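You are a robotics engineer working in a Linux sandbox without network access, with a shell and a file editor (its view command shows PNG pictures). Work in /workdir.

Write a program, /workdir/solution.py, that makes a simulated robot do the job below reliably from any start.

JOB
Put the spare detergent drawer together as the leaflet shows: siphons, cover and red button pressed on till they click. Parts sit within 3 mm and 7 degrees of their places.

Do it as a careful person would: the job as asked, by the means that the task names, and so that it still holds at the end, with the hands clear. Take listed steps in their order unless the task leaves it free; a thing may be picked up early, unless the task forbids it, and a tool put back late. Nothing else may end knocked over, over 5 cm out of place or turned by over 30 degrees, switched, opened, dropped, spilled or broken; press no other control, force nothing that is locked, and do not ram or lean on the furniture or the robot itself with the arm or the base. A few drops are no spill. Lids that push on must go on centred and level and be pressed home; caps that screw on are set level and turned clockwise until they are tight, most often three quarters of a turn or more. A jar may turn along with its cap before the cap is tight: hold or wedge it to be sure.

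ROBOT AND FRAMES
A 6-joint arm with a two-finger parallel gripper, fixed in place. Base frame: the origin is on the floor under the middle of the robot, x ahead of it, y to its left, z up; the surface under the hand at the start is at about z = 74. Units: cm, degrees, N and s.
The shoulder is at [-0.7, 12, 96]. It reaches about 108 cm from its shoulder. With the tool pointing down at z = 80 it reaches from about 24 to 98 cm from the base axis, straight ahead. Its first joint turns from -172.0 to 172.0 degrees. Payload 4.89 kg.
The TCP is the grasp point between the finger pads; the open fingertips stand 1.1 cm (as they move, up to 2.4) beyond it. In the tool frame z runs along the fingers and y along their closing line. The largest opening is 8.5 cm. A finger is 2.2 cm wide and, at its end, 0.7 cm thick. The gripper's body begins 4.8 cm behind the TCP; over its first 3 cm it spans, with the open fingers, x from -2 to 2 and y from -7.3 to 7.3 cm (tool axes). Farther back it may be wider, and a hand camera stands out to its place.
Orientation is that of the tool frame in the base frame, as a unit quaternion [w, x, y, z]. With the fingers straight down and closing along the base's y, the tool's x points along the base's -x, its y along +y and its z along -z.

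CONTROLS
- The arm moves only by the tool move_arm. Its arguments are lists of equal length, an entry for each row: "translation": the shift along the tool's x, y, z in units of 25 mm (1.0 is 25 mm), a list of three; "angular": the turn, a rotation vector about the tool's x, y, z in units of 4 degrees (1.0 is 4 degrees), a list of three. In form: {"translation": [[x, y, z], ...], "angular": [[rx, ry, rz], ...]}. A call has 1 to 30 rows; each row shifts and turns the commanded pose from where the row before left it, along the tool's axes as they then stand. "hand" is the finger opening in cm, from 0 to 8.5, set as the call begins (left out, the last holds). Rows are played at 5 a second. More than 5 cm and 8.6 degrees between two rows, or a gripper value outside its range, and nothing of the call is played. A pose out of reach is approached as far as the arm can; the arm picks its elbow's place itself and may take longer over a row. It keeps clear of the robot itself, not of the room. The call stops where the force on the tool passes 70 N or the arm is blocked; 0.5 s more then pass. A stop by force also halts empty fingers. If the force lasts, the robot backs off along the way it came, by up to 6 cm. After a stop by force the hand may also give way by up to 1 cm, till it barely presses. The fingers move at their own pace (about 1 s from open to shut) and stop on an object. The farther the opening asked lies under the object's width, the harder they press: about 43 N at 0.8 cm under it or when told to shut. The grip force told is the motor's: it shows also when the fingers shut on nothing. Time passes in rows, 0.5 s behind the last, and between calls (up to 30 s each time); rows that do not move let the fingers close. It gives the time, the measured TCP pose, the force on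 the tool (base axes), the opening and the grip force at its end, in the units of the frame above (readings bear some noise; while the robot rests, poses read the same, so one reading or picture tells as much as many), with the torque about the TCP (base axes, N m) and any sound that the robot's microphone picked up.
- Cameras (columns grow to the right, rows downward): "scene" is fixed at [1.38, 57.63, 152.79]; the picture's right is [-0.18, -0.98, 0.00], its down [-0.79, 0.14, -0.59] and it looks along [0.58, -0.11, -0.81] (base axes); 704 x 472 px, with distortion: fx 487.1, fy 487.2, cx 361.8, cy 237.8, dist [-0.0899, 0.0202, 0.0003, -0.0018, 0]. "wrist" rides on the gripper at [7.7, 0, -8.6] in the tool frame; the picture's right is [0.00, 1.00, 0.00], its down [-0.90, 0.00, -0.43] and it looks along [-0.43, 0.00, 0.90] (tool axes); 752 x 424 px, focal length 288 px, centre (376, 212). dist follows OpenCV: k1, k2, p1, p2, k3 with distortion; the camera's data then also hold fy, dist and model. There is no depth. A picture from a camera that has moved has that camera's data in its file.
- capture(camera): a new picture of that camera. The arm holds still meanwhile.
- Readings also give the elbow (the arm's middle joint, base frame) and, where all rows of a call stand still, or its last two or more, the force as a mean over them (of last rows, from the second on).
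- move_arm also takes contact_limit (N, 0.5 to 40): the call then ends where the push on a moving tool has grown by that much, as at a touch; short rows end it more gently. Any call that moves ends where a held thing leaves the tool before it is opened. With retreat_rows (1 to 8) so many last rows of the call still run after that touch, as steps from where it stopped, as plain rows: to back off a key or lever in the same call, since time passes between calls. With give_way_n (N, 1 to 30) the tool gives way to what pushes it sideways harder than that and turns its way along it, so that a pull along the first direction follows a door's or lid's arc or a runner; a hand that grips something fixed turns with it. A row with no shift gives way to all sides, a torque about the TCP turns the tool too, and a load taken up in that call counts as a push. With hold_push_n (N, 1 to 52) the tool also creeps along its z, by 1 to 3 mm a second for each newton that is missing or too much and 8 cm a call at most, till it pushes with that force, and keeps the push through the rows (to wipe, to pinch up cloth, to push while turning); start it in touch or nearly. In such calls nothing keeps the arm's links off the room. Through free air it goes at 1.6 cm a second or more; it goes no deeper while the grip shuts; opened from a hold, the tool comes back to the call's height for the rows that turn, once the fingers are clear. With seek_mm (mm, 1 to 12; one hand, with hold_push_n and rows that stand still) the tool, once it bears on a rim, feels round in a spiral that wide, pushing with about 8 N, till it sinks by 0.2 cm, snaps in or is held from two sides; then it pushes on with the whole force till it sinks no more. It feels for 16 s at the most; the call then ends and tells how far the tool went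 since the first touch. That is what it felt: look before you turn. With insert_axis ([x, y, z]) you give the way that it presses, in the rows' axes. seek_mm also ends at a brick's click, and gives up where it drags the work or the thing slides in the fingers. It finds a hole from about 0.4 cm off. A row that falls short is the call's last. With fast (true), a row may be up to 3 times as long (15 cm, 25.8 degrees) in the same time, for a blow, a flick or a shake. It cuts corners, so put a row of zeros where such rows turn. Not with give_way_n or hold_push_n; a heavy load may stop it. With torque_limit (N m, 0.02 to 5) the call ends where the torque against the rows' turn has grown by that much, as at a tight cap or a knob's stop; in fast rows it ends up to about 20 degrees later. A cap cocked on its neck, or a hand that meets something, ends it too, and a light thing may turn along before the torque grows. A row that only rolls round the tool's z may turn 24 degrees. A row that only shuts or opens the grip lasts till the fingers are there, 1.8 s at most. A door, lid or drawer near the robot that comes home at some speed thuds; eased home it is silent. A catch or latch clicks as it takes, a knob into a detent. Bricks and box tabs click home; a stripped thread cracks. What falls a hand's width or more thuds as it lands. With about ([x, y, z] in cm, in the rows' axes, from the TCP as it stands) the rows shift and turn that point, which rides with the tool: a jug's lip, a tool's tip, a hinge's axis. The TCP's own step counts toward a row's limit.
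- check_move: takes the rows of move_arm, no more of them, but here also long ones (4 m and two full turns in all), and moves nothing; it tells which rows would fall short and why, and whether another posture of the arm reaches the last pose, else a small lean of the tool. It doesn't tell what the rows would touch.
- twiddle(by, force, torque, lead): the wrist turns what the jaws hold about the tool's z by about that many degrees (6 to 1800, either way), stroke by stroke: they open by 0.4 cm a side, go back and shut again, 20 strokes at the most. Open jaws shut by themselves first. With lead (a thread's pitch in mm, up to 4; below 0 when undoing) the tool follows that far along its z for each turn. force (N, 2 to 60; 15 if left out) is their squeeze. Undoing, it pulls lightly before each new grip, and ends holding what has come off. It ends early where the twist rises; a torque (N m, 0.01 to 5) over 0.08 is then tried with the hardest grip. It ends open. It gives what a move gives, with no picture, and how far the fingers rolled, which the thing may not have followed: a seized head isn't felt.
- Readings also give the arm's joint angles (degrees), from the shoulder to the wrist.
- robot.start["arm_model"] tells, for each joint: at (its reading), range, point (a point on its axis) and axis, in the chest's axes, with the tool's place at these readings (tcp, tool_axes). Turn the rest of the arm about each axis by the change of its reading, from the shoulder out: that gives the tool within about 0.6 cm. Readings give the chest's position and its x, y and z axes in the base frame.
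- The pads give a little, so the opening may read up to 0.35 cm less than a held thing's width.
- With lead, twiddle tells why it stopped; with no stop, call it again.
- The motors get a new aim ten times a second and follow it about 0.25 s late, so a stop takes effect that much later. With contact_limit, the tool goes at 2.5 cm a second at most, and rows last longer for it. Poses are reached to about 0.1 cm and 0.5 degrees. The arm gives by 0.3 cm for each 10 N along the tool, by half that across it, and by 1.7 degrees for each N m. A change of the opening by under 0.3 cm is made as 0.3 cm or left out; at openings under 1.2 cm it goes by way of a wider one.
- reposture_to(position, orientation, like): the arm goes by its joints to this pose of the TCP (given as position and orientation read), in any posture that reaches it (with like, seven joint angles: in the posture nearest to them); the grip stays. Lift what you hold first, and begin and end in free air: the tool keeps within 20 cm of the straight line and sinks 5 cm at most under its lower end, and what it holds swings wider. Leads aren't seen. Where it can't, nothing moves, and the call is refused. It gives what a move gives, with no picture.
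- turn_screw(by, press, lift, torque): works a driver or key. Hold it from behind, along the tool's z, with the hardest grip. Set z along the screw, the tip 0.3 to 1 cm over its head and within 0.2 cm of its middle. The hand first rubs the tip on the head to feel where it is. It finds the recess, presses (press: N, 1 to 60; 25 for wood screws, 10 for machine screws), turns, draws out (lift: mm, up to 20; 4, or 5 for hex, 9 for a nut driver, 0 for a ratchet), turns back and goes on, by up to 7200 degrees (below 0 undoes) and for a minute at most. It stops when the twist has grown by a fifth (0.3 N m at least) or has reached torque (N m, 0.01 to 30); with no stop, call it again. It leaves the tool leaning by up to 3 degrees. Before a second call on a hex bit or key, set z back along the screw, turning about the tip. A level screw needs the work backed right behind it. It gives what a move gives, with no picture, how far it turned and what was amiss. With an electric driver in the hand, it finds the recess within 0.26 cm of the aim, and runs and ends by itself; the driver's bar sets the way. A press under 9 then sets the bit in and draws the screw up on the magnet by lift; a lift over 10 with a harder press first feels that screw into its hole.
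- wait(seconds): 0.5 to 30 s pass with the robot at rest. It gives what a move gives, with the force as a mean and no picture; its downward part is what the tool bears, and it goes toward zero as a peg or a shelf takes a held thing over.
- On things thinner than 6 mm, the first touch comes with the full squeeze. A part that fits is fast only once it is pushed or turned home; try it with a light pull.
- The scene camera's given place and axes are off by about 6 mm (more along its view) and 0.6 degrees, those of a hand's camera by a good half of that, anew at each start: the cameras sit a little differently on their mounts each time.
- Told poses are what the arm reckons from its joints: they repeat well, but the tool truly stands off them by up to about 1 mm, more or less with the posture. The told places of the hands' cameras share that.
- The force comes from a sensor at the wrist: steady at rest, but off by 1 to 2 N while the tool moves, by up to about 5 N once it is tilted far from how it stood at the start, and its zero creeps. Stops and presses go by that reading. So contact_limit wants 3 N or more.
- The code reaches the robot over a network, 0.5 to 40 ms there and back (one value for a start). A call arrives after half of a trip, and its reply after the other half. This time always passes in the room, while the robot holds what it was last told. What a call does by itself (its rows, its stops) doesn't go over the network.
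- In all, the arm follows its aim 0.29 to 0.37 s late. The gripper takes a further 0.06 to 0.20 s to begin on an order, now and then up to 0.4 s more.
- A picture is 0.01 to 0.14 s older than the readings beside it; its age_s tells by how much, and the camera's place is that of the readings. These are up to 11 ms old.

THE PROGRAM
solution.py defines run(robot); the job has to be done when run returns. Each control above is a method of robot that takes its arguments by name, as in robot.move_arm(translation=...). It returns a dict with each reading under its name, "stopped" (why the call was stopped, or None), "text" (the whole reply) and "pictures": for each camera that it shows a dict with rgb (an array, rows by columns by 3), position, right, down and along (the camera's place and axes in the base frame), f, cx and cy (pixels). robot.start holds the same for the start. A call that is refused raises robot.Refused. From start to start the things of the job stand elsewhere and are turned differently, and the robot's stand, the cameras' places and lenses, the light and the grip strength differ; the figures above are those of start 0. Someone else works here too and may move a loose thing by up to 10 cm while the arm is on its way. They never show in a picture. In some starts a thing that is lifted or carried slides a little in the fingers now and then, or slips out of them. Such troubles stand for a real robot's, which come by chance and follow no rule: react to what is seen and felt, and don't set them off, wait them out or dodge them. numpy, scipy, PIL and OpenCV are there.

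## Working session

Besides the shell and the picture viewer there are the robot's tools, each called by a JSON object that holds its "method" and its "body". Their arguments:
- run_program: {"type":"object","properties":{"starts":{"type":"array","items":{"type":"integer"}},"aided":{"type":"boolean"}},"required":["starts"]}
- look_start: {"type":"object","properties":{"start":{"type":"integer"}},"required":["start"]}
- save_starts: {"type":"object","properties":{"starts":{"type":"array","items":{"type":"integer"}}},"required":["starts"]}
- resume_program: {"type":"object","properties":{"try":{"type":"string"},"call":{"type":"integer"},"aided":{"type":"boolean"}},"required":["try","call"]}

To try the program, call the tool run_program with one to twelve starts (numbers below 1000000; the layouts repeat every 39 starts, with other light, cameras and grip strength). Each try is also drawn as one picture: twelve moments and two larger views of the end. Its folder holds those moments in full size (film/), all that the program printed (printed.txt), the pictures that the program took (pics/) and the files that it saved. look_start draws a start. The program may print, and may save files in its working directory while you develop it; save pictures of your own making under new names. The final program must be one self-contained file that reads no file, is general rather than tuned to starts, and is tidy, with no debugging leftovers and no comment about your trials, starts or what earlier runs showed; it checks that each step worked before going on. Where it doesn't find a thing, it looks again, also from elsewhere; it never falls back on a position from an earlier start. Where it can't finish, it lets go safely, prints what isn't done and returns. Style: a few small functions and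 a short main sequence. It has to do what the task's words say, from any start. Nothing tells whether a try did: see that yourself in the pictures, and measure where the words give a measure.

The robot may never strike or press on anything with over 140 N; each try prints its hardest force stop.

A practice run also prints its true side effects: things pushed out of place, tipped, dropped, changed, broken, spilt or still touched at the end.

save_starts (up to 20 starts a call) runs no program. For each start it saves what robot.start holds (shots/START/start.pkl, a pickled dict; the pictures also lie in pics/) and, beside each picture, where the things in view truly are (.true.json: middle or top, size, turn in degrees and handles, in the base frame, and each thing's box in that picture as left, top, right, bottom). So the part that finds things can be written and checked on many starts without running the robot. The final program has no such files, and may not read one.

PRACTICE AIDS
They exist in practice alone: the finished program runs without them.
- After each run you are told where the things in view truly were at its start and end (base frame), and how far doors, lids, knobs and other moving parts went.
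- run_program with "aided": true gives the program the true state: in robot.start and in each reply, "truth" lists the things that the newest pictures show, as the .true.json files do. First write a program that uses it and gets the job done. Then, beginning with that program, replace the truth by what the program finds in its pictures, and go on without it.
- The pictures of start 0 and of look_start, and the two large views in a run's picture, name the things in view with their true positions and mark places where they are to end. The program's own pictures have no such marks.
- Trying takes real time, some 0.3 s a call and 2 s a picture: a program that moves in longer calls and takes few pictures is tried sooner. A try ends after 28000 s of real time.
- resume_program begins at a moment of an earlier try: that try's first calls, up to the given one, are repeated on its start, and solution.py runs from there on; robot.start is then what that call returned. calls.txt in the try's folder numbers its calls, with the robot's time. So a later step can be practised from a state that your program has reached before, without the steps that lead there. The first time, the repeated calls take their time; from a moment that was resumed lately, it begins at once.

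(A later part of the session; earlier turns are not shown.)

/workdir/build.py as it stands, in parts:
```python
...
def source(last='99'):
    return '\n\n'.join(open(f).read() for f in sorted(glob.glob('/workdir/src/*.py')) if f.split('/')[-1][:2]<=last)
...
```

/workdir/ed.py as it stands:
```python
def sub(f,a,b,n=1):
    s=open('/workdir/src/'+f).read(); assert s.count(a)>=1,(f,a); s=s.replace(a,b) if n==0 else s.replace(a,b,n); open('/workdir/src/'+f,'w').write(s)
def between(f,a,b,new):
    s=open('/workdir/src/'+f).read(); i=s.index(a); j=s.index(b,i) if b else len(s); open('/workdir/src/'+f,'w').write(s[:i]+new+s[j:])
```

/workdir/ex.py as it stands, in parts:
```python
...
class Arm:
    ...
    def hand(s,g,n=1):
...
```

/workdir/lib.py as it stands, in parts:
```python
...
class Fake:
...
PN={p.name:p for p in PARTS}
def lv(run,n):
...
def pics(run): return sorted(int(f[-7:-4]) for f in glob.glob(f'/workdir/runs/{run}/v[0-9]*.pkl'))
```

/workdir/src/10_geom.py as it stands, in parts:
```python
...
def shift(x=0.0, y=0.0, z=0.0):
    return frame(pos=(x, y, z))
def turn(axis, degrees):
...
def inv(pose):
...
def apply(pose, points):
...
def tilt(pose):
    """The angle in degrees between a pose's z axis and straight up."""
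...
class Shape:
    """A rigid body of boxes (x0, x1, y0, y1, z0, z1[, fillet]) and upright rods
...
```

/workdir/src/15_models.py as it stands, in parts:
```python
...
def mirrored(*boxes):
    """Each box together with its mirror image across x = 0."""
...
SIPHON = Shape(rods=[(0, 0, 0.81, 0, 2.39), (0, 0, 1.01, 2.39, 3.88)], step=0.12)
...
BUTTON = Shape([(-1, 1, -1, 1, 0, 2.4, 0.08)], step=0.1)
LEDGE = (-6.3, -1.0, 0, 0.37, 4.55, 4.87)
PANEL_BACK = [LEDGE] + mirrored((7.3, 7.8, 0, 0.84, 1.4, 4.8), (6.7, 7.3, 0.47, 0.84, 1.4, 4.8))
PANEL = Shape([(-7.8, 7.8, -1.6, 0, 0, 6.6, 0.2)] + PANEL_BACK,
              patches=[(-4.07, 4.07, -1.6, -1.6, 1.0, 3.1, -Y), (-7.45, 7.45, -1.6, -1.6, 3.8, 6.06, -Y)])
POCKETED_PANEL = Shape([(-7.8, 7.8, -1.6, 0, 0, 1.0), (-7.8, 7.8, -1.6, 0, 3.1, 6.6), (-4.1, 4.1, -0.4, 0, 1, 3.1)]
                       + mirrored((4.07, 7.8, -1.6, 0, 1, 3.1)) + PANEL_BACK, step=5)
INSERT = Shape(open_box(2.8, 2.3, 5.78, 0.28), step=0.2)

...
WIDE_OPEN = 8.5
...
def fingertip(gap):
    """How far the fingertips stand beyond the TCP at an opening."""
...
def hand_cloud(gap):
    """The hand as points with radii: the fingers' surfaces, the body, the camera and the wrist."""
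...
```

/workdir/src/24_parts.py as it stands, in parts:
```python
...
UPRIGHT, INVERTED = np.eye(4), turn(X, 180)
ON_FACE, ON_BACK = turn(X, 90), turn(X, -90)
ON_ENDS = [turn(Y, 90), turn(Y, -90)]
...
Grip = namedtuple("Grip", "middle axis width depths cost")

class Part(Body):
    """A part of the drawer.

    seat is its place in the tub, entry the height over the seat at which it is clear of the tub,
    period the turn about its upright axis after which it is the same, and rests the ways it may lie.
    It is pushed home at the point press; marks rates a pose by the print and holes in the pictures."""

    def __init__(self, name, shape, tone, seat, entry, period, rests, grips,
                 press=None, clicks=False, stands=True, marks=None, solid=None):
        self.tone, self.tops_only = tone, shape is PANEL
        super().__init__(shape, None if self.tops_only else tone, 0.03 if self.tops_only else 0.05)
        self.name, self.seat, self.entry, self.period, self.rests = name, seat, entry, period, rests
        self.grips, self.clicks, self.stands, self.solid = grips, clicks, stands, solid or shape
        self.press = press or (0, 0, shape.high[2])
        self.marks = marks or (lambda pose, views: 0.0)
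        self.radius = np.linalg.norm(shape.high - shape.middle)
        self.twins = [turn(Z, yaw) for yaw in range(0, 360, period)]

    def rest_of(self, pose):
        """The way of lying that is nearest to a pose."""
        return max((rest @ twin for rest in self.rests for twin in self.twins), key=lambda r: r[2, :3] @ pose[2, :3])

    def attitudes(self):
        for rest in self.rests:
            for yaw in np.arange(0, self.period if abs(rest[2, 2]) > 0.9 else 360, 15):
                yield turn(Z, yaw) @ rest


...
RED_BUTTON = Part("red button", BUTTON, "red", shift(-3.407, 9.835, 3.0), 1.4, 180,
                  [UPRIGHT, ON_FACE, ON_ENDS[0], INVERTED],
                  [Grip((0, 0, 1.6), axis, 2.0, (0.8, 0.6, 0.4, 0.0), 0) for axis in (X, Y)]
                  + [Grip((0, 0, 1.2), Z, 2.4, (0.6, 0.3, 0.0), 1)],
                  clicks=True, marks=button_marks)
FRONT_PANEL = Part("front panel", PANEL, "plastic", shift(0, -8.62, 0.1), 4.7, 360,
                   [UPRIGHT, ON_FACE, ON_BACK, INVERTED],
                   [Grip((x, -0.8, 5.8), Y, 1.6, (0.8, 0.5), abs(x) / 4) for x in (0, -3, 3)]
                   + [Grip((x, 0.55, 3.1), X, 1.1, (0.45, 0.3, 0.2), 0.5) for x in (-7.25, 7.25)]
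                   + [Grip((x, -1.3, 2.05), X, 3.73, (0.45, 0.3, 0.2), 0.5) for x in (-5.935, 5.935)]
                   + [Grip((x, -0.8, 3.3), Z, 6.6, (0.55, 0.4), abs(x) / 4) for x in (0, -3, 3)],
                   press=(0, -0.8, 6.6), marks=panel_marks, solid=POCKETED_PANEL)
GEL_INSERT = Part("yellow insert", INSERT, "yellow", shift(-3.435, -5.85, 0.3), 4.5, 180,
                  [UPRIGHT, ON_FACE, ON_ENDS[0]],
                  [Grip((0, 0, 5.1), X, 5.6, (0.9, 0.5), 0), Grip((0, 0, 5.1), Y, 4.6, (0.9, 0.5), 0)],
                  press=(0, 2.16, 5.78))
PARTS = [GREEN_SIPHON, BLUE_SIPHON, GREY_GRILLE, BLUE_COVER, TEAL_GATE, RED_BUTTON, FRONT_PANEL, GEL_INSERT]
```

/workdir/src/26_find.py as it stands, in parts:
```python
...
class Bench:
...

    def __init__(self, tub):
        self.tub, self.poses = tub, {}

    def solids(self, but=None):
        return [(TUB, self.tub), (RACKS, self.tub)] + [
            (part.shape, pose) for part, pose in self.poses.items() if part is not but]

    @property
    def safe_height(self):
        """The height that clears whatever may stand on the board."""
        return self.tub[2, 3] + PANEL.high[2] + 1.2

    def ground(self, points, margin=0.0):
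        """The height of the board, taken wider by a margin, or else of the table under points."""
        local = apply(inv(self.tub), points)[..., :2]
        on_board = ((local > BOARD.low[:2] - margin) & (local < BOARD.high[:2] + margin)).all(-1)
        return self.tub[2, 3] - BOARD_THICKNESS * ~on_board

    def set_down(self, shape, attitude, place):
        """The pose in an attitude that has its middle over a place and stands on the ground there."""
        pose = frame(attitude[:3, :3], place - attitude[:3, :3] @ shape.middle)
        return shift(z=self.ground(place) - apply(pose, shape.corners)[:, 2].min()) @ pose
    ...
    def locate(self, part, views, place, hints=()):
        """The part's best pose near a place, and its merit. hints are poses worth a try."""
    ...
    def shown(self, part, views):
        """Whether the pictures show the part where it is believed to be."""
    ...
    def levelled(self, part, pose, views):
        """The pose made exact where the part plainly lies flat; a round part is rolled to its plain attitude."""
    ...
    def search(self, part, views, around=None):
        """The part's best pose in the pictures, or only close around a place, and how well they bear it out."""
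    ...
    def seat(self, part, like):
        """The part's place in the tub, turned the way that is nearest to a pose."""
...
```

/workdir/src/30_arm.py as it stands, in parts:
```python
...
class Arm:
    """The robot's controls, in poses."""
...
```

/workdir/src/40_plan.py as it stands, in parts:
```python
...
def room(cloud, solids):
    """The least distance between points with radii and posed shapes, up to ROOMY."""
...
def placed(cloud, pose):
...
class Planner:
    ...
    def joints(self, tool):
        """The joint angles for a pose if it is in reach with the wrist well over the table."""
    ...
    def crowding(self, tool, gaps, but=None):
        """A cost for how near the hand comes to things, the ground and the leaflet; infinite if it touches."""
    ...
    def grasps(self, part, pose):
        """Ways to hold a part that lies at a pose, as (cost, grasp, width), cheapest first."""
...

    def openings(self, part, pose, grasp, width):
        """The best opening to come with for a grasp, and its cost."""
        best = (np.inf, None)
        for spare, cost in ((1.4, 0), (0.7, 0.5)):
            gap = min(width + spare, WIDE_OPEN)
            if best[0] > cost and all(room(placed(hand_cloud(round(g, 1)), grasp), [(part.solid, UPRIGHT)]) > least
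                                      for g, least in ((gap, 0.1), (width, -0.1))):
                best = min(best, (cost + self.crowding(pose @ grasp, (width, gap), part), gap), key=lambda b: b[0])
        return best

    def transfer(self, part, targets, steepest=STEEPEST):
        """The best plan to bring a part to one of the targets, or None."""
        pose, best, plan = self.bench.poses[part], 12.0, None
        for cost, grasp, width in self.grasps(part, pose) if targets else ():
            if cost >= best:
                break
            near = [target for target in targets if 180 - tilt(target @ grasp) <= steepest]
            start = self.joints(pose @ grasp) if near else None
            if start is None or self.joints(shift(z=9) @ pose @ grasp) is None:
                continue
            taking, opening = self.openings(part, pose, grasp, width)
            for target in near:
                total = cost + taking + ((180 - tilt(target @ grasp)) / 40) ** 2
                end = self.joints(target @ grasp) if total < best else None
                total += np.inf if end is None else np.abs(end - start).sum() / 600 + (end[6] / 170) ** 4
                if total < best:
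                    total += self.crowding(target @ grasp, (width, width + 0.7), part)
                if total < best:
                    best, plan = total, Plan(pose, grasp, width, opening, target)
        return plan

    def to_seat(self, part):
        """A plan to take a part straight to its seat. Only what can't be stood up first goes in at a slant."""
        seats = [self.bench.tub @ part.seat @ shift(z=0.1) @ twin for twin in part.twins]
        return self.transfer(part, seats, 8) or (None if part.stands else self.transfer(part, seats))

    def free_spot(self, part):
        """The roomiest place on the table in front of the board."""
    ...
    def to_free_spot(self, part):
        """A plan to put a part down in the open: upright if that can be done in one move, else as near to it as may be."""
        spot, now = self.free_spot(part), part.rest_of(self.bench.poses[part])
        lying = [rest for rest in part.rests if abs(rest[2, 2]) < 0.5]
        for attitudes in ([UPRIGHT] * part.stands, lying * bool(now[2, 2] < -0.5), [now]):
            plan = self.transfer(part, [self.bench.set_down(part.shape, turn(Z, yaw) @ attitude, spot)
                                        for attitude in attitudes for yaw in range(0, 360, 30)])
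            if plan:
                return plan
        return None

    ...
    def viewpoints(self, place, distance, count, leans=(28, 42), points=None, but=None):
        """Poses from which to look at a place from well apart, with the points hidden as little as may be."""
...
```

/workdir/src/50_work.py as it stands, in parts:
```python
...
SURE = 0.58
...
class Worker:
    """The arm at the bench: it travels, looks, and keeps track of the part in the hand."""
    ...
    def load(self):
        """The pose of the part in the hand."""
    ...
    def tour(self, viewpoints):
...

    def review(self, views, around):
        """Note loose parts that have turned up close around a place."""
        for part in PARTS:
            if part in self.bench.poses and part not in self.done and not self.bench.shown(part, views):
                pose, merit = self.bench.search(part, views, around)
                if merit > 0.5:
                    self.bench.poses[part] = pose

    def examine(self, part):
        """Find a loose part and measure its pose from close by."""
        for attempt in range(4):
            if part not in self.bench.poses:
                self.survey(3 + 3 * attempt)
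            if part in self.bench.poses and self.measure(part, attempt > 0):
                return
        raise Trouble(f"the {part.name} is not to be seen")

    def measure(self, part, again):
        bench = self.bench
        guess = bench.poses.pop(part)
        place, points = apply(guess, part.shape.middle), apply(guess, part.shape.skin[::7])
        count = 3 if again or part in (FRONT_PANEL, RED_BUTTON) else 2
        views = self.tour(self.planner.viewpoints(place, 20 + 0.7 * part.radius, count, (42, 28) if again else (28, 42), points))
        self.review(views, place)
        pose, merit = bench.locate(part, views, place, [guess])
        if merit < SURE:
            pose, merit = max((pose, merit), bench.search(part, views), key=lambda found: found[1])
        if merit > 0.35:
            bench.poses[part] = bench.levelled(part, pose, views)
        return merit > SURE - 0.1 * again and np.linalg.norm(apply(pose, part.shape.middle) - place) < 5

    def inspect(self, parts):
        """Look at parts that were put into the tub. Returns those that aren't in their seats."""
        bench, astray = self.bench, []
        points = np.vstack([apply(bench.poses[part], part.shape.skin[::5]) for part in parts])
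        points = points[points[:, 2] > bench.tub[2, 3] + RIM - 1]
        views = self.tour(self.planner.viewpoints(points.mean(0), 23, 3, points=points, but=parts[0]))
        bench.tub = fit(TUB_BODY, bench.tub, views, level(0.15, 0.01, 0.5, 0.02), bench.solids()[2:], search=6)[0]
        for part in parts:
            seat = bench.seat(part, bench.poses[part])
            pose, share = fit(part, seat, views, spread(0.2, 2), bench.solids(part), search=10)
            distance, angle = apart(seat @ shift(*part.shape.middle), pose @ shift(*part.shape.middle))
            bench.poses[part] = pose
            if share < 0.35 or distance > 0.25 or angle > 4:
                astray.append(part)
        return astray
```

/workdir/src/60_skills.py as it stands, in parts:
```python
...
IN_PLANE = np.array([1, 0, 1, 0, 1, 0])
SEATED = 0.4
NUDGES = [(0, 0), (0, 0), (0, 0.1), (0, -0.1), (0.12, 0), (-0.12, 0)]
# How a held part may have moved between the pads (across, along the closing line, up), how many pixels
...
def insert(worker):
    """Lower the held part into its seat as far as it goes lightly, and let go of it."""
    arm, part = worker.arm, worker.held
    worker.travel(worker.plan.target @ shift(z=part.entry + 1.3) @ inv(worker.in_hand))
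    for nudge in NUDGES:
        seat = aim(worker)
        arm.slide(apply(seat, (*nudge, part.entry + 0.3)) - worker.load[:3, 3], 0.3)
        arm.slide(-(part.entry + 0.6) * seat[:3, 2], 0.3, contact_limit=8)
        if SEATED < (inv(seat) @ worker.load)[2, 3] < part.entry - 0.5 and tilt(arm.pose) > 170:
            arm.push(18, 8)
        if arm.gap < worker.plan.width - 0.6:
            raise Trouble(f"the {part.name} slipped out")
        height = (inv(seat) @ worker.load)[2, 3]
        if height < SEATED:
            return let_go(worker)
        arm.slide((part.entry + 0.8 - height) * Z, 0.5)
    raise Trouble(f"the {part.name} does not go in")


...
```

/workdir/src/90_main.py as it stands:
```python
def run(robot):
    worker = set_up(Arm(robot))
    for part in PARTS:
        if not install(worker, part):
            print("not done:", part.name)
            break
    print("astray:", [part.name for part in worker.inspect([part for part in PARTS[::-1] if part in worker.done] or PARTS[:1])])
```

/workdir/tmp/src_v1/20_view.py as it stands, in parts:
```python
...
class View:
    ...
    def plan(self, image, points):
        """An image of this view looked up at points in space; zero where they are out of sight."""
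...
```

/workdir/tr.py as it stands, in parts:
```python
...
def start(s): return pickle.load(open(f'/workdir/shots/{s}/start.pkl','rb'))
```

```bash
cd /workdir && cat > lg.sh <<'E'
#!/bin/bash
# lg.sh run from to [width]: log between two patterns, without pictures and travel rows
awk -v a="$2" -v b="$3" 'index($0,a){p=1} p&&b!=""&&index($0,b){exit} p' runs/$1/log.txt | grep -v "picture$" | grep -v "hand': 8.5}" | grep -v "listcomp" | sed 's/stopped in row \([0-9]*\): the force on the tool changed.*/touch r\1/; s/fit\[sense_load\].*//; s/{.contact_limit.: \([0-9]*\)}/cl\1/; s/{.hand.: \([0-9.]\{1,4\}\)[0-9]*}/h\1/' | grep -v '^ *$' | cut -c1-${4:-150}
E
chmod +x lg.sh; ./lg.sh 012_start4 "INSTALL front" "" | head -130
```

```text
INSTALL front panel
   #291 t566 2r {} -> [-3.43  9.85 10.22] tilt 0.1 F[-0.  0. -1.] gap 0.00/28  
  locate front panel 0.86 [-23.17 -20.11   0.09] tilt 90.1 yaw 7 vs truth [-0.04 -0.07 -0.01] tilt 90
  plan front panel None
  plan front panel w1.1 open 2.5 lean 30->60 tip [-7.25  0.65  2.52] to [ 15.63 -24.9   -1.12]
PICK front panel
   #299 t592 20r h2.5 -> [-30.3  -21.49   9.28] tilt 30.1 F[-0. -1. -1.] gap 2.49/0  
   #300 t594 3r cl8 -> [-30.29 -21.51   6.77] tilt 30.1 F[-0. -1. -1.] gap 2.49/0  
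  fit[pick] front panel share 0.74 moved [ 0.02  0.02 -0.15] [ 0.2 -0.4  0.4] vs truth [ 0.05  0.04 -0.  ] tilt 90
   #302 t596 4r {} -> [-30.37 -21.28   6.17] tilt 30.0 F[-0. -1. -1.] gap 2.49/0  
   #303 t598 6r cl7 -> [-30.35 -21.27   3.17] tilt 30.0 F[-1. -0. -1.] gap 2.49/0  
   #304 t599 1r h0.10 -> [-30.35 -21.27   3.17] tilt 30.0 F[-1. -0. -1.] gap 1.12/35  
   #305 t601 7r {} -> [-30.35 -21.26  12.12] tilt 30.0 F[-1. -1. -2.] gap 1.12/35  
PUT_DOWN
   #306 t605 19r {} -> [ 11.14 -30.96  11.58] tilt 60.5 F[ 0.  0. -4.] gap 1.12/35  
   #307 t609 6r cl8 -> [ 11.05 -31.21   5.05] tilt 60.0 F[ 0.  0. -3.] gap 1.12/35  
  in hand [0.16 0.   0.1 ] [ 0.1  0.2 -0. ] vs truth [ 0.14 -0.14  0.03] tilt 0
   #309 t610 4r {} -> [ 11.01 -31.16   3.6 ] tilt 60.0 F[ 0. -0. -3.] gap 1.12/35  
   #310 t613 10r cl4 -> [ 11.03 -31.14   2.45] tilt 60.2 F[ 1.  0. -2.] gap 1.12/35 touch r10
LET_GO
   #311 t614 1r h1.82 -> [ 11.03 -31.14   2.45] tilt 60.2 F[ 0. -0. -2.] gap 1.85/0  
   #312 t616 6r {} -> [  8.84 -30.55   3.57] tilt 60.2 F[ 1. -0. -3.] gap 1.85/0  
   #313 t618 6r {} -> [  8.82 -30.57   9.89] tilt 60.2 F[ 1.  0. -3.] gap 1.85/0  
  locate front panel 0.67 [ 15.95 -25.05   2.15] tilt 0.3 yaw 75 vs truth [-0.06 -0.11 -0.04] tilt 0
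  plan front panel w1.6 open 3.0 lean 0->0 tip [ 0.  -0.8  5.3] to [-0.   -8.62  0.2 ]
PICK front panel
   #321 t645 27r h3.0 -> [ 16.34 -25.2   10.11] tilt 0.2 F[ 0.  0. -0.] gap 3.04/0  
  fit[pick] front panel share 0.83 moved [ 0.03 -0.01  0.02] [-0.3 -0.4  0.1] vs truth [-0.06 -0.09 -0.02] tilt 0
   #323 t647 4r {} -> [ 16.3  -25.23   9.51] tilt 0.6 F[ 0. -0.  0.] gap 3.04/0  
   #324 t648 6r cl7 -> [ 16.35 -25.1    6.66] tilt 0.6 F[-0. -0.  0.] gap 3.04/0  
   #325 t650 1r h0.60 -> [ 16.35 -25.1    6.66] tilt 0.6 F[-0. -0.  1.] gap 1.61/29  
   #326 t652 7r {} -> [ 16.34 -25.11  15.55] tilt 0.6 F[ 0. -0. -2.] gap 1.61/29  
INSERT
   #327 t656 15r {} -> [ 0.05 -9.4  15.61] tilt 0.3 F[ 0. -0. -1.] gap 1.61/29  
   #328 t657 3r cl8 -> [ 0.06 -9.41 13.91] tilt 0.3 F[ 0. -0. -1.] gap 1.61/29  
  in hand [ 0.02 -0.03 -0.05] [0.1 0.6 0. ] vs truth [-0.11 -0.01  0.04] tilt 1
  fit[aim] tub share 0.67 moved [-0.03  0.1  -0.03] [-0.  -0.1  0. ] 
   #330 t659 4r {} -> [-0.   -9.32 13.03] tilt 0.3 F[-0. -0. -1.] gap 1.61/29  
  in hand [ 0.   -0.07 -0.07] [0.1 0.7 0. ] vs truth [-0.11 -0.03  0.08] tilt 1
  fit[aim] tub share 0.70 moved [-0.02  0.08 -0.03] [-0.  -0.1  0. ] 
   #332 t660 4r {} -> [ 0.01 -9.24 13.  ] tilt 1.2 F[-0. -0. -1.] gap 1.61/30  
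   #333 t661 1r {} -> [-0.03 -9.23 12.78] tilt 1.2 F[ 0. -0. -1.] gap 1.61/29  
   #334 t666 18r cl8 -> [-0.12 -9.21  7.84] tilt 0.7 F[-1. -2.  6.] gap 1.61/29  
LET_GO
   #335 t667 1r h2.31 -> [-0.12 -9.21  7.84] tilt 0.7 F[ 0. -0.  0.] gap 2.31/0  
   #336 t669 6r {} -> [-0.11 -9.26 10.02] tilt 0.7 F[-0. -0. -1.] gap 2.31/0  
  fit[inspect] tub share 0.68 moved [-0.02  0.07  0.  ] [-0. -0. -0.] 
  fit[inspect] front panel share 0.74 moved [-0.07  0.04  0.  ] [-0.1 -0.2 -0.1] vs truth [-0.09 -0.03 -0.01] tilt 0
  astray []
INSTALL yellow insert
  locate yellow insert 0.87 [-13.2    2.19   2.89] tilt 0.2 yaw -154 vs truth [ 0.02 -0.07 -0.04] tilt 0
  plan yellow insert None
  plan yellow insert w5.6 open 7.0 lean 0->0 tip [0.  0.  4.2] to [ 18.   -25.    -1.12]
PICK yellow insert
   #348 t702 13r h7.0 -> [-13.23   2.17   9.71] tilt 0.1 F[ 0. -0. -0.] gap 7.00/0  
  fit[pick] yellow insert share 0.89 moved [-0.01 -0.01 -0.01] [ 0.  -0.1  0. ] vs truth [ 0.03 -0.07 -0.04] tilt 0
   #350 t703 4r {} -> [-13.15   2.23   9.12] tilt 0.1 F[ 0. -0. -0.] gap 7.00/0  
   #351 t705 6r cl7 -> [-13.22   2.17   6.19] tilt 0.1 F[ 0. -0. -0.] gap 7.00/0  
   #352 t706 1r h4.6 -> [-13.22   2.17   6.2 ] tilt 0.1 F[ 0. -1.  0.] gap 5.61/31  
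   #353 t708 7r {} -> [-13.21   2.13  13.99] tilt 0.1 F[ 0. -1. -1.] gap 5.61/31  
PUT_DOWN
   #354 t712 15r {} -> [ 18.05 -24.95  14.01] tilt 0.2 F[ 1. -0. -1.] gap 5.61/31  
   #355 t716 6r cl8 -> [ 17.98 -25.     7.54] tilt 0.2 F[-0. -0. -0.] gap 5.61/31  
  in hand [-0.1  -0.02  0.1 ] [-0.  -0.1  0.1] vs truth [ 0.04  0.   -0.13] tilt 0
   #357 t717 4r {} -> [ 17.95 -25.17   6.21] tilt 0.2 F[ 0. -1. -0.] gap 5.61/31  
   #358 t720 11r cl4 -> [ 17.96 -25.14   5.09] tilt 0.2 F[ 0. -0.  0.] gap 5.61/31 touch r10
LET_GO
   #359 t721 1r h6.31 -> [ 17.96 -25.13   5.09] tilt 0.3 F[ 0. -0.  0.] gap 6.27/0  
   #360 t722 6r {} -> [ 17.98 -25.15   7.59] tilt 0.3 F[ 0. -0. -0.] gap 6.27/0  
   #361 t724 3r {} -> [ 17.97 -25.17   9.67] tilt 0.3 F[ 0. -1. -1.] gap 6.27/0  
  locate yellow insert 0.70 [ 18.01 -25.15   1.77] tilt 0.5 yaw 165 vs truth [ 0.05 -0.08 -0.03] tilt 0
  plan yellow insert None
  plan yellow insert w5.6 open 7.0 lean 0->0 tip [0.  0.  4.2] to [ 18.   -25.    -1.12]
PICK yellow insert
   #366 t737 25r h7.0 -> [ 17.93 -25.16   8.85] tilt 0.3 F[ 0. -0.  0.] gap 7.00/0  
   #367 t738 2r cl8 -> [ 18.09 -25.2    8.53] tilt 0.4 F[ 0. -1.  0.] gap 7.00/0  
  fit[pick] yellow insert share 0.70 moved [ 0.   -0.06 -0.09] [-0.2  0.  -0. ] vs truth [ 0.08 -0.04 -0.12] tilt 0
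   #369 t740 4r {} -> [ 18.03 -25.05   7.93] tilt 0.1 F[-0. -1.  0.] gap 7.00/0  
   #370 t742 6r cl7 -> [ 17.93 -25.12   4.99] tilt 0.1 F[ 0. -0.  0.] gap 7.00/0  
   #371 t743 1r h4.6 -> [ 17.93 -25.12   5.  ] tilt 0.1 F[-0. -0.  1.] gap 5.61/31  
   #372 t745 8r {} -> [ 17.95 -25.11  14.02] tilt 0.1 F[ 0. -0. -1.] gap 5.61/30  
PUT_DOWN
   #373 t746 3r {} -> [ 18.   -25.07  13.91] tilt 0.1 F[ 0. -1. -1.] gap 5.61/31  
   #374 t750 6r cl8 -> [ 18.01 -25.06   7.67] tilt 0.1 F[ 0. -1.  0.] gap 5.61/31  
  in hand [-0.04 -0.03  0.05] [-0.1 -0.2  0. ] vs truth [ 0.07 -0.01 -0.15] tilt 0
   #376 t751 4r {} -> [ 17.95 -25.01   6.07] tilt 0.1 F[-0. -0. -0.] gap 5.61/31  
   #377 t754 11r cl4 -> [ 17.94 -24.97   5.  ] tilt 0.1 F[ 0. -0.  0.] gap 5.61/31 touch r11
LET_GO
   #378 t755 1r h6.31 -> [ 17.94 -24.96   5.  ] tilt 0.5 F[ 0. -1. -0.] gap 6.27/0  
   #379 t757 6r {} -> [ 17.95 -25.01   7.51] tilt 0.5 F[-0. -0. -1.] gap 6.27/0  
   #380 t758 3r {} -> [ 17.97 -24.99   9.63] tilt 0.5 F[ 0. -1. -0.] gap 6.27/0  
  locate yellow insert 0.71 [ 18.02 -25.     1.79] tilt 0.5 yaw 165 vs truth [-0.05 -0.08 -0.  ] tilt 0
  plan yellow insert None
  plan yellow insert w5.6 open 7.0 lean 0->0 tip [0.  0.  4.2] to [ 18.   -25.    -1.12]
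PICK yellow insert
   #385 t772 25r h7.0 -> [ 18.03 -25.05   8.85] tilt 0.2 F[ 0. -0. -0.] gap 7.00/0  
  fit[pick] yellow insert share 0.68 moved [ 0.   -0.07 -0.09] [-0.2  0.   0.1] vs truth [-0.01 -0.04 -0.11] tilt 0
   #387 t774 4r {} -> [ 18.02 -24.95   7.99] tilt 0.3 F[ 1. -1. -0.] gap 7.00/0  
   #388 t776 7r cl7 -> [ 18.01 -24.95   4.95] tilt 0.3 F[ 0. -1. -0.] gap 7.00/0  
   #389 t777 1r h4.6 -> [ 18.01 -24.95   4.96] tilt 0.3 F[ 0. -1.  0.] gap 5.61/31  
   #390 t779 7r {} -> [ 18.02 -24.96  13.99] tilt 0.3 F[ 0. -1. -1.] gap 5.61/31  
PUT_DOWN
   #391 t780 3r {} -> [ 18.01 -24.96  13.97] tilt 0.2 F[ 1. -1. -1.] gap 5.61/31  
   #392 t784 6r cl8 -> [ 18.01 -25.     7.47] tilt 0.2 F[-0. -1. -0.] gap 5.61/31  
  in hand [-0.02 -0.05  0.01] [0.1 0.  0. ] vs truth [ 0.09  0.01 -0.11] tilt 0
   #394 t786 4r {} -> [ 17.98 -25.04   6.02] tilt 0.2 F[ 0. -1. -0.] gap 5.61/31  
   #395 t788 11r cl4 -> [ 17.94 -25.03   4.96] tilt 0.3 F[ 0. -1.  0.] gap 5.61/31 touch r11
LET_GO
   #396 t789 1r h6.31 -> [ 17.94 -25.02   4.96] tilt 0.2 F[ 0. -1.  0.] gap 6.27/0  
   #397 t791 6r {} -> [ 17.96 -25.03   7.46] tilt 0.3 F[-0. -1. -1.] gap 6.27/0  
   #398 t792 3r {} -> [ 17.95 -25.07   9.66] tilt 0.3 F[ 0. -1. -1.] gap 6.27/0  
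  locate yellow insert 0.71 [ 17.99 -25.1    1.73] tilt 0.5 yaw 165 vs truth [ 0.06 -0.02 -0.06] tilt 0
  plan yellow insert None
  plan yellow insert w5.6 open 7.0 lean 0->0 tip [0.  0.  4.2] to [ 18.   -25.    -1.12]
PICK yellow insert
   #403 t806 25r h7.0 -> [ 17.94 -25.18   8.8 ] tilt 0.1 F[ 0. -1. -0.] gap 7.00/0  
  fit[pick] yellow insert share 0.72 moved [ 0.01 -0.06 -0.08] [-0.2  0.   0.3] vs truth [ 0.09  0.02 -0.14] tilt 0
   #405 t807 4r {} -> [ 17.99 -25.03   7.98] tilt 0.2 F[ 0. -1.  0.] gap 7.00/0  
   #406 t809 7r cl7 -> [ 17.98 -25.02   4.88] tilt 0.2 F[ 1. -1. -0.] gap 7.00/0  
   #407 t811 1r h4.6 -> [ 17.98 -25.02   4.89] tilt 0.2 F[ 1. -1.  0.] gap 5.61/31  
   #408 t813 8r {} -> [ 17.96 -25.05  13.9 ] tilt 0.2 F[ 1. -1. -1.] gap 5.61/31  
PUT_DOWN
   #409 t814 3r {} -> [ 18.06 -24.95  13.86] tilt 0.2 F[ 1. -1. -1.] gap 5.61/31  
   #410 t818 6r cl8 -> [ 17.99 -25.     7.57] tilt 0.2 F[ 1. -1.  0.] gap 5.61/31  
  in hand [ 0.02 -0.04 -0.05] [-0.1 -0.4  0.1] vs truth [ 0.04  0.01 -0.15] tilt 0
   #412 t819 4r {} -> [ 17.95 -24.93   5.96] tilt 0.5 F[ 1. -1.  0.] gap 5.61/32  
   #413 t822 11r cl4 -> [ 17.95 -24.91   4.91] tilt 0.3 F[ 0. -1.  1.] gap 5.61/32 touch r11
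LET_GO
   #414 t823 1r h6.31 -> [ 17.96 -24.9    4.91] tilt 0.3 F[ 0. -1.  0.] gap 6.27/0  
   #415 t825 5r {} -> [ 17.91 -24.94   7.41] tilt 0.3 F[ 1. -1. -1.] gap 6.27/0  
```

```bash
cd /workdir && ./lg.sh 012_start2 "INSTALL front" "" | head -24; grep -h "touch\b.*[0-9]$\|calibrate" runs/012*/log.txt | grep -v "#"
```

```text
INSTALL front panel
  locate front panel 0.88 [-22.82 -20.77   0.13] tilt 90.9 yaw -167 vs truth [0.04 0.13 0.03] tilt 90
  plan front panel None
  plan front panel w3.73 open 5.1 lean 31->60 tip [ 5.93 -1.19  1.35] to [ 16.27 -25.27  -1.1 ]
PICK front panel
   #299 t612 19r h5.13 -> [-28.79 -21.39   9.35] tilt 30.7 F[1. 1. 1.] gap 5.12/0  
   #300 t614 3r cl8 -> [-28.77 -21.43   6.37] tilt 31.2 F[1. 1. 0.] gap 5.12/0  
  fit[pick] front panel share 0.79 moved [-0.01 -0.05 -0.13] [-0.2 -0.1 -0.1] vs truth [0.11 0.23 0.07] tilt 90
   #302 t616 4r {} -> [-28.78 -21.22   5.98] tilt 30.6 F[0. 1. 0.] gap 5.12/0  
   #303 t618 7r cl7 -> [-28.74 -21.29   3.69] tilt 30.7 F[0. 1. 1.] gap 5.12/0 touch r7
TROUBLE the fingers met something over the front panel
   #304 t620 6r {} -> [-28.74 -21.29  10.11] tilt 30.6 F[1. 2. 0.] gap 5.12/0  
  locate front panel 0.89 [-22.8  -20.76   0.16] tilt 90.7 yaw -167 vs truth [-0.05  0.13  0.06] tilt 90
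  plan front panel None
  plan front panel w3.73 open 5.1 lean 30->60 tip [ 5.93 -1.19  1.35] to [ 16.27 -25.27  -1.1 ]
PICK front panel
   #312 t644 19r h5.13 -> [-28.67 -21.34   9.37] tilt 30.3 F[2. 1. 0.] gap 5.12/0  
   #313 t646 3r cl8 -> [-28.77 -21.31   6.4 ] tilt 29.9 F[1. 2. 1.] gap 5.12/0  
  fit[pick] front panel share 0.81 moved [-0.01 -0.08 -0.13] [-0.9 -0.1 -0.1] vs truth [0.04 0.22 0.08] tilt 90
   #315 t647 4r {} -> [-28.79 -21.28   5.97] tilt 30.8 F[1. 1. 0.] gap 5.12/0  
   #316 t649 6r cl7 -> [-28.79 -21.17   3.7 ] tilt 31.1 F[0. 1. 0.] gap 5.12/1 touch r6
TROUBLE the fingers met something over the front panel
   #317 t651 6r {} -> [-28.77 -21.18  10.13] tilt 30.6 F[ 1.  1. -0.] gap 5.12/0  
  locate front panel 0.88 [-22.82 -20.72   0.15] tilt 90.9 yaw -167 vs truth [-0.03  0.08  0.05] tilt 90
  calibrate [59.19 46.54 75.37] [-0.22 -0.56  0.23] [-0.3 -0.3  0.1] 5
  touch -0.27
  calibrate [59.19 46.53 75.11] [-0.22 -0.66  0.46] [-0.3 -0.3  0. ] 5
  touch 0.19
  touch 0.19
  touch 0.16
  touch 0.13
  calibrate [62.7  49.93 75.28] [-0.17 -0.08 -0.09] [ 0.2 -0.2  0.6] 5
  touch -0.22
  calibrate [62.69 49.93 75.07] [-0.17 -0.15  0.1 ] [ 0.3 -0.2  0.6] 5
  touch 0.16
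  touch 0.17
  touch 0.13
  touch 0.10
```

```bash
cd /workdir && python - <<'E'
from ed import *
between('15_models.py','LEDGE = ','INSERT =','''LEDGE = (-6.3, -1.0, 0, 0.37, 4.55, 4.87)
PANEL = Shape([(-7.8, 7.8, -1.6, 0, 0, 6.6, 0.2), LEDGE]
              + mirrored((7.3, 7.8, 0, 0.84, 1.4, 4.8), (6.7, 7.3, 0.47, 0.84, 1.4, 4.8)),
              patches=[(-4.07, 4.07, -1.6, -1.6, 1.0, 3.1, -Y), (-7.45, 7.45, -1.6, -1.6, 3.8, 6.06, -Y)])
''')
between('24_parts.py','class Part','    def rest_of','''class Part(Body):
    """A part of the drawer.

    seat is its place in the tub, entry the height over the seat at which it is clear of the tub, and
    slack the height under which it may be let go. period is the turn about its upright axis after which
    it is the same; rests are the ways it may lie, and from the awkward ones it takes two moves to stand it up.
    It is pushed home at the point press; marks rates a pose by the print and holes in the pictures."""

    def __init__(self, name, shape, tone, seat, entry, period, rests, grips,
                 awkward=(INVERTED,), slack=0.4, press=None, clicks=False, stands=True, marks=None):
        self.tone, self.tops_only = tone, shape is PANEL
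        super().__init__(shape, None if self.tops_only else tone, 0.03 if self.tops_only else 0.05)
        self.name, self.seat, self.entry, self.slack, self.period = name, seat, entry, slack, period
        self.rests, self.awkward, self.grips, self.clicks, self.stands = rests, awkward, grips, clicks, stands
        self.press = press or (0, 0, shape.high[2])
        self.marks = marks or (lambda pose, views: 0.0)
        self.radius = np.linalg.norm(shape.high - shape.middle)
        self.twins = [turn(Z, yaw) for yaw in range(0, 360, period)]

''')
between('24_parts.py','FRONT_PANEL = Part','PARTS = ','''FRONT_PANEL = Part("front panel", PANEL, "plastic", shift(0, -8.62, 0.1), 4.7, 360,
                   [UPRIGHT, ON_FACE, ON_BACK, INVERTED] + ON_ENDS,
                   [Grip((x, -0.8, 5.8), Y, 1.6, (0.8, 0.5, 0.2, -0.1), abs(x) / 4) for x in (0, -3, 3)]
                   + [Grip((x, 0.55, 3.1), X, 1.1, (0.45, 0.3, 0.2), 0.5) for x in (-7.25, 7.25)]
                   + [Grip((x, -0.8, 3.3), Z, 6.6, (0.55, 0.3), abs(x) / 4) for x in (0, -3, 3)],
                   awkward=(INVERTED, ON_BACK), press=(0, -0.8, 6.6), marks=panel_marks)
GEL_INSERT = Part("yellow insert", INSERT, "yellow", shift(-3.435, -5.85, 0.3), 4.5, 180,
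                  [UPRIGHT, ON_FACE, ON_ENDS[0], INVERTED],
                  [Grip((0, 0, z), axis, width, (depth,), cost) for axis, width in ((X, 5.6), (Y, 4.6))
                   for z, depth, cost in ((5.1, 0.9, 0), (5.1, 0.5, 1.5), (2.9, 0, 1), (0.7, 0.9, 1))],
                  slack=1.0, press=(0, 2.16, 5.78))
''')
between('26_find.py','    @property\n    def safe_height','    def ground','''    @property
    def safe_height(self):
        """The height that clears whatever may stand on the board."""
        tops = [apply(pose, part.shape.corners)[:, 2].max() for part, pose in self.poses.items()]
        return max(tops + [self.tub[2, 3] + PANEL.high[2]]) + 1.2

''')
between('40_plan.py','    def openings','    def transfer','''    def opening(self, part, pose, grasp, width):
        """The cost of the best opening to come down with for a grasp, and that opening."""
        best, itself = (np.inf, None), [(part.shape, pose)]
        if room(placed(hand_cloud(round(width, 1)), pose @ grasp), itself) < -0.1:
            return best
        for spare, cost in ((1.4, 0), (0.7, 0.5)):
            gap = round(min(width + spare, WIDE_OPEN), 1)
            if best[0] > cost and all(room(placed(hand_cloud(gap), shift(z=up) @ pose @ grasp), itself) > 0.1
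                                      for up in (0, 1, 2, 3.5, 5, 6.5, 8)):
                best = min(best, (cost + self.crowding(pose @ grasp, (width, gap), part), gap), key=lambda b: b[0])
        return best

''')
sub('40_plan.py','self.openings(','self.opening(')
sub('40_plan.py','part.seat @ shift(z=0.1) @ twin','part.seat @ shift(z=part.slack - 0.25) @ twin')
sub('40_plan.py','''        lying = [rest for rest in part.rests if abs(rest[2, 2]) < 0.5]
        for attitudes in ([UPRIGHT] * part.stands, lying * bool(now[2, 2] < -0.5), [now]):''','''        handy = [rest for rest in part.rests if not any(rest is other for other in part.awkward)]
        awkward = any(now[2, :3] @ rest[2, :3] > 0.9 for rest in part.awkward)
        for attitudes in ([UPRIGHT] * part.stands, handy * awkward, [now]):''')
between('50_work.py','    def review','    def examine','''    def review(self, views, around, but):
        """Note loose parts that have turned up close around a place."""
        for part in PARTS:
            loose = part in self.bench.poses and part not in self.done and part is not but
            if loose and not self.bench.shown(part, views):
                pose, merit = self.bench.search(part, views, around)
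                if merit > 0.5:
                    self.bench.poses[part] = pose

''')
between('50_work.py','    def measure','    def inspect','''    def measure(self, part, again):
        bench, guess = self.bench, self.bench.poses[part]
        place, points = apply(guess, part.shape.middle), apply(guess, part.shape.skin[::7])
        count, leans = 3 if again or part.period > 180 or part is RED_BUTTON else 2, (42, 28) if again else (28, 42)
        views = self.tour(self.planner.viewpoints(place, 20 + 0.7 * part.radius, count, leans, points, part))
        self.review(views, place, part)
        pose, merit = bench.locate(part, views, place, [guess])
        if merit < SURE:
            pose, merit = max((pose, merit), bench.search(part, views), key=lambda found: found[1])
        if merit < 0.35:
            del bench.poses[part]
            return False
        bench.poses[part] = bench.levelled(part, pose, views)
        return merit > SURE - 0.1 * again and np.linalg.norm(apply(pose, part.shape.middle) - place) < 5

''')
sub('60_skills.py','SEATED = 0.4\n','')
sub('60_skills.py','SEATED','part.slack',0)
sub('60_skills.py','worker.plan.target @ shift(z=part.entry + 1.3)','worker.bench.seat(part, worker.plan.target) @ shift(z=part.entry + 1.4)')
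sub('90_main.py','if part in worker.done]','if part in worker.done and part.shape is not SIPHON]')
E
cat > t19.py <<'E'
from lib import *
import time
run='012_start2'; n=pics(run)[-4]; d=lv(run,n).d
st=pickle.load(open('shots/2/start.pkl','rb')); arm=Arm(Fake(st)); w=Worker(arm,d['tub']); w.bench.poses={PN[k]:v for k,v in d['poses'].items()}
def show(part,r):
    print(part.name,r and f'w{r.width} open {r.opening:.1f} lean {180-tilt(r.source@r.grasp):.0f}->{180-tilt(r.target@r.grasp):.0f} tip {apply(r.grasp,(0,0,fingertip(r.width)))} to {apply(inv(w.bench.tub),r.target[:3,3])} up {r.target[2,:3]}')
for k in range(3):
    t=time.time(); p=w.planner.to_seat(FRONT_PANEL) or w.planner.to_free_spot(FRONT_PANEL); show(FRONT_PANEL,p); print(time.time()-t); w.bench.poses[FRONT_PANEL]=p.target
show(GEL_INSERT,w.planner.to_seat(GEL_INSERT))
E
python t19.py; grep -n "INSTALL front" -B3 runs/012_start2/log.txt | cut -c1-100;  grep -n "INSTALL yellow" -B8 runs/012_start4/log.txt | cut -c1-100
```

```text
front panel w6.6 open 8.0 lean 30->60 tip [ 0.275 -0.324  3.3  ] to [ 17.226 -21.913   6.696] up [-1.  0.  0.]
0.859705924987793
front panel w6.6 open 8.0 lean 45->45 tip [ 0.601 -0.623  3.3  ] to [ 17.226 -21.913   6.696] up [-1.  0.  0.]
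1.2665059566497803
front panel w6.6 open 8.0 lean 45->45 tip [ 0.601 -0.623  3.3  ] to [ 17.226 -21.913   6.696] up [-1.  0.  0.]
0.5361080169677734
yellow insert w4.6 open 6.0 lean 0->0 tip [0.  0.  4.2] to [-3.435 -5.85   1.05 ] up [-0.  0.  1.]
469-   #289 t583 5r {'hold_push_n': 15} -> [-3.39  9.87  7.9 ] tilt 0.4 F[-1.  1. 15.] gap 0.00/27  
470-   #290 t585 5r {'hold_push_n': 27} -> [-3.41  9.85  7.8 ] tilt 0.4 F[-4. -1. 28.] gap 0.00/27  
471-   #291 t587 5r {} -> [-3.42  9.86 10.32] tilt 0.2 F[ 1. -1. -0.] gap 0.00/27  
472:INSTALL front panel
556-   #339 t677 23r {'hand': 8.5} -> [  1.58 -10.87  17.5 ] tilt 2.3 F[ 0.  0. -0.] gap 8.51/0  
557-   #340 picture
558-   #341 t683 30r {'hand': 8.5} -> [-1.27 -7.93 17.49] tilt 1.5 F[-0. -1. -0.] gap 8.51/0  
559-   #342 t686 11r {'hand': 8.5} -> [-2.24 -6.92 17.4 ] tilt 2.5 F[ 0.  0. -0.] gap 8.51/0  
560-   #343 picture
561-  fit[inspect] tub share 0.68 moved [-0.02  0.07  0.  ] [-0. -0. -0.] 
562-  fit[inspect] front panel share 0.74 moved [-0.07  0.04  0.  ] [-0.1 -0.2 -0.1] vs truth [-0.09
563-  astray []
564:INSTALL yellow insert
```

```bash
cd /workdir && cat >> t19.py <<'E'
part=FRONT_PANEL; pose=w.bench.poses[part]; pl=w.planner
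tg=[w.bench.set_down(part.shape,turn(Z,y),pl.free_spot(part)) for y in range(0,360,30)]
for cost,grasp,width in pl.grasps(part,pose):
    if width!=1.6: continue
    l2=180-tilt(tg[0]@grasp)
    if l2>62: continue
    print(f'{cost:.1f} lean {180-tilt(pose@grasp):.0f}->{l2:.0f}',apply(grasp,(0,0,fingertip(width))),'cam',(pose@grasp)[2,0].round(1),pl.joints(pose@grasp) is not None,pl.joints(shift(z=9)@pose@grasp) is not None,pl.opening(part,pose,grasp,width),[round(room(placed(hand_cloud(3.0),shift(z=u)@pose@grasp),[(part.shape,pose)]),2) for u in (0,1,2,3.5,5,6.5,8)])
E
python t19.py | sed -n 8,40p | cut -c1-200 | sed 's/np.float64//g'
```

```text
0.8 lean 30->60 [ 0.693 -0.8    5.4  ] cam 0.5 True True (inf, None) [(-0.21), (-0.21), (-0.21), (0.29), (0.29), (-0.01), (0.0)]
0.8 lean 30->60 [ 0.693 -0.8    5.4  ] cam -0.5 True True (inf, None) [(-0.21), (-0.21), (-0.21), (0.29), (0.29), (-0.01), (0.0)]
0.9 lean 30->60 [ 0.968 -0.8    5.876] cam 0.5 True True (inf, None) [(0.18), (0.18), (0.18), (0.34), (0.34), (0.34), (0.16)]
0.9 lean 30->60 [ 0.418 -0.8    4.924] cam 0.5 True True (inf, None) [(-0.21), (-0.21), (-0.21), (0.28), (0.05), (-0.19), (0.03)]
0.9 lean 30->60 [ 0.418 -0.8    4.924] cam -0.5 True True (inf, None) [(-0.21), (-0.21), (-0.21), (0.28), (0.05), (-0.19), (0.03)]
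0.9 lean 30->60 [ 0.968 -0.8    5.876] cam -0.5 True True (inf, None) [(0.18), (0.18), (0.18), (0.34), (0.34), (0.34), (0.16)]
1.1 lean 30->60 [ 0.433 -0.8    5.55 ] cam 0.5 True True (inf, None) [(-0.12), (-0.12), (-0.12), (0.33), (0.33), (-0.0), (0.25)]
1.1 lean 30->60 [ 0.433 -0.8    5.55 ] cam -0.5 True True (inf, None) [(-0.12), (-0.12), (-0.12), (0.33), (0.33), (-0.0), (0.25)]
1.2 lean 30->60 [ 0.708 -0.8    6.026] cam 0.5 True True (inf, None) [(0.33), (0.33), (0.33), (0.41), (0.41), (0.42), (0.33)]
1.2 lean 30->60 [ 0.158 -0.8    5.074] cam 0.5 True True (inf, None) [(-0.21), (-0.21), (-0.14), (0.28), (0.01), (-0.14), (0.29)]
1.2 lean 30->60 [ 0.158 -0.8    5.074] cam -0.5 True True (inf, None) [(-0.21), (-0.21), (-0.14), (0.28), (0.01), (-0.14), (0.29)]
1.2 lean 30->60 [ 0.708 -0.8    6.026] cam -0.5 True True (inf, None) [(0.33), (0.33), (0.33), (0.41), (0.41), (0.42), (0.33)]
1.5 lean 30->60 [ 0.173 -0.8    5.7  ] cam 0.5 True True (inf, None) [(0.01), (0.01), (0.03), (0.33), (0.33), (-0.02), (0.55)]
1.5 lean 30->60 [ 0.173 -0.8    5.7  ] cam -0.5 True True (inf, None) [(0.01), (0.01), (0.03), (0.33), (0.33), (-0.02), (0.55)]
1.5 lean 45->45 [ 0.566 -0.8    5.234] cam 0.7 False False (inf, None) [(0.42), (0.33), (0.33), (0.33), (0.33), (-0.06), (0.2)]
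1.5 lean 45->45 [ 0.566 -0.8    5.234] cam -0.7 False False (inf, None) [(0.42), (0.33), (0.33), (0.33), (0.33), (-0.06), (0.2)]
1.5 lean 30->60 [-2.307 -0.8    5.4  ] cam 0.5 True True (inf, None) [(0.29), (0.29), (0.29), (-0.01), (0.0), (0.87), 1.0]
1.5 lean 30->60 [-2.307 -0.8    5.4  ] cam -0.5 True True (inf, None) [(0.29), (0.29), (0.29), (-0.01), (0.0), (0.87), 1.0]
1.5 lean 30->60 [ 3.693 -0.8    5.4  ] cam 0.5 True True (inf, None) [(-0.81), (-0.21), (-0.21), (-0.21), (-0.21), (0.29), (0.29)]
1.5 lean 30->60 [ 3.693 -0.8    5.4  ] cam -0.5 True True (inf, None) [(-0.21), (-0.21), (-0.21), (-0.21), (-0.21), (0.29), (0.29)
1.6 lean 30->60 [ 0.448 -0.8    6.176] cam 0.5 True True (inf, None) [(0.48), (0.48), (0.48), (0.51), (0.51), (0.46), (0.59)]
1.6 lean 30->60 [-0.102 -0.8    5.224] cam 0.5 True True (inf, None) [(-0.21), (-0.21), (0.09), (0.28), (0.07), (-0.14), (0.56)]
1.6 lean 30->60 [-0.102 -0.8    5.224] cam -0.5 True True (inf, None) [(-0.21), (-0.21), (0.09), (0.28), (0.07), (-0.14), (0.56)]
1.6 lean 30->60 [ 0.448 -0.8    6.176] cam -0.5 True True (inf, None) [(0.48), (0.48), (0.48), (0.51), (0.51), (0.46), (0.59)]
1.6 lean 45->45 [ 0.955 -0.8    5.623] cam 0.7 False False (inf, None) [(0.59), (0.35), (0.33), (0.33), (0.33), (0.34), (0.12)]
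1.6 lean 45->45 [ 0.177 -0.8    4.845] cam 0.7 False True (inf, None) [(0.28), (0.28), (0.28), (0.28), (0.26), (-0.14), (0.12)]
1.6 lean 45->45 [ 0.177 -0.8    4.845] cam -0.7 False True (inf, None) [(0.28), (0.28), (0.28), (0.28), (0.26), (-0.14), (0.12)]
1.6 lean 45->45 [ 0.955 -0.8    5.623] cam -0.7 False False (inf, None) [(0.59), (0.35), (0.33), (0.33), (0.33), (0.34), (0.12)]
1.6 lean 30->60 [-2.032 -0.8    5.876] cam 0.5 True True (inf, None) [(0.28), (0.34), (0.34), (0.34), (0.16), (0.79), 1.0]
1.6 lean 30->60 [-2.582 -0.8    4.924] cam 0.5 True True (inf, None) [(0.28), (0.28), (0.05), (-0.19), (0.03), 1.0, 1.0]
1.6 lean 30->60 [-2.582 -0.8    4.924] cam -0.5 True True (inf, None) [(0.28), (0.28), (0.05), (-0.19), (0.03), 1.0, 1.0]
1.6 lean 30->60 [-2.032 -0.8    5.876] cam -0.5 True True (inf, None) [(0.28), (0.34), (0.34), (0.34), (0.16), (0.79), 1.0]
1.6 lean 30->60 [ 3.968 -0.8    5.876] cam 0.5 True True (inf, None) [(-0.55), (0.03), (0.18), (0.18), (0.18), (0.34), (0.34)]
```

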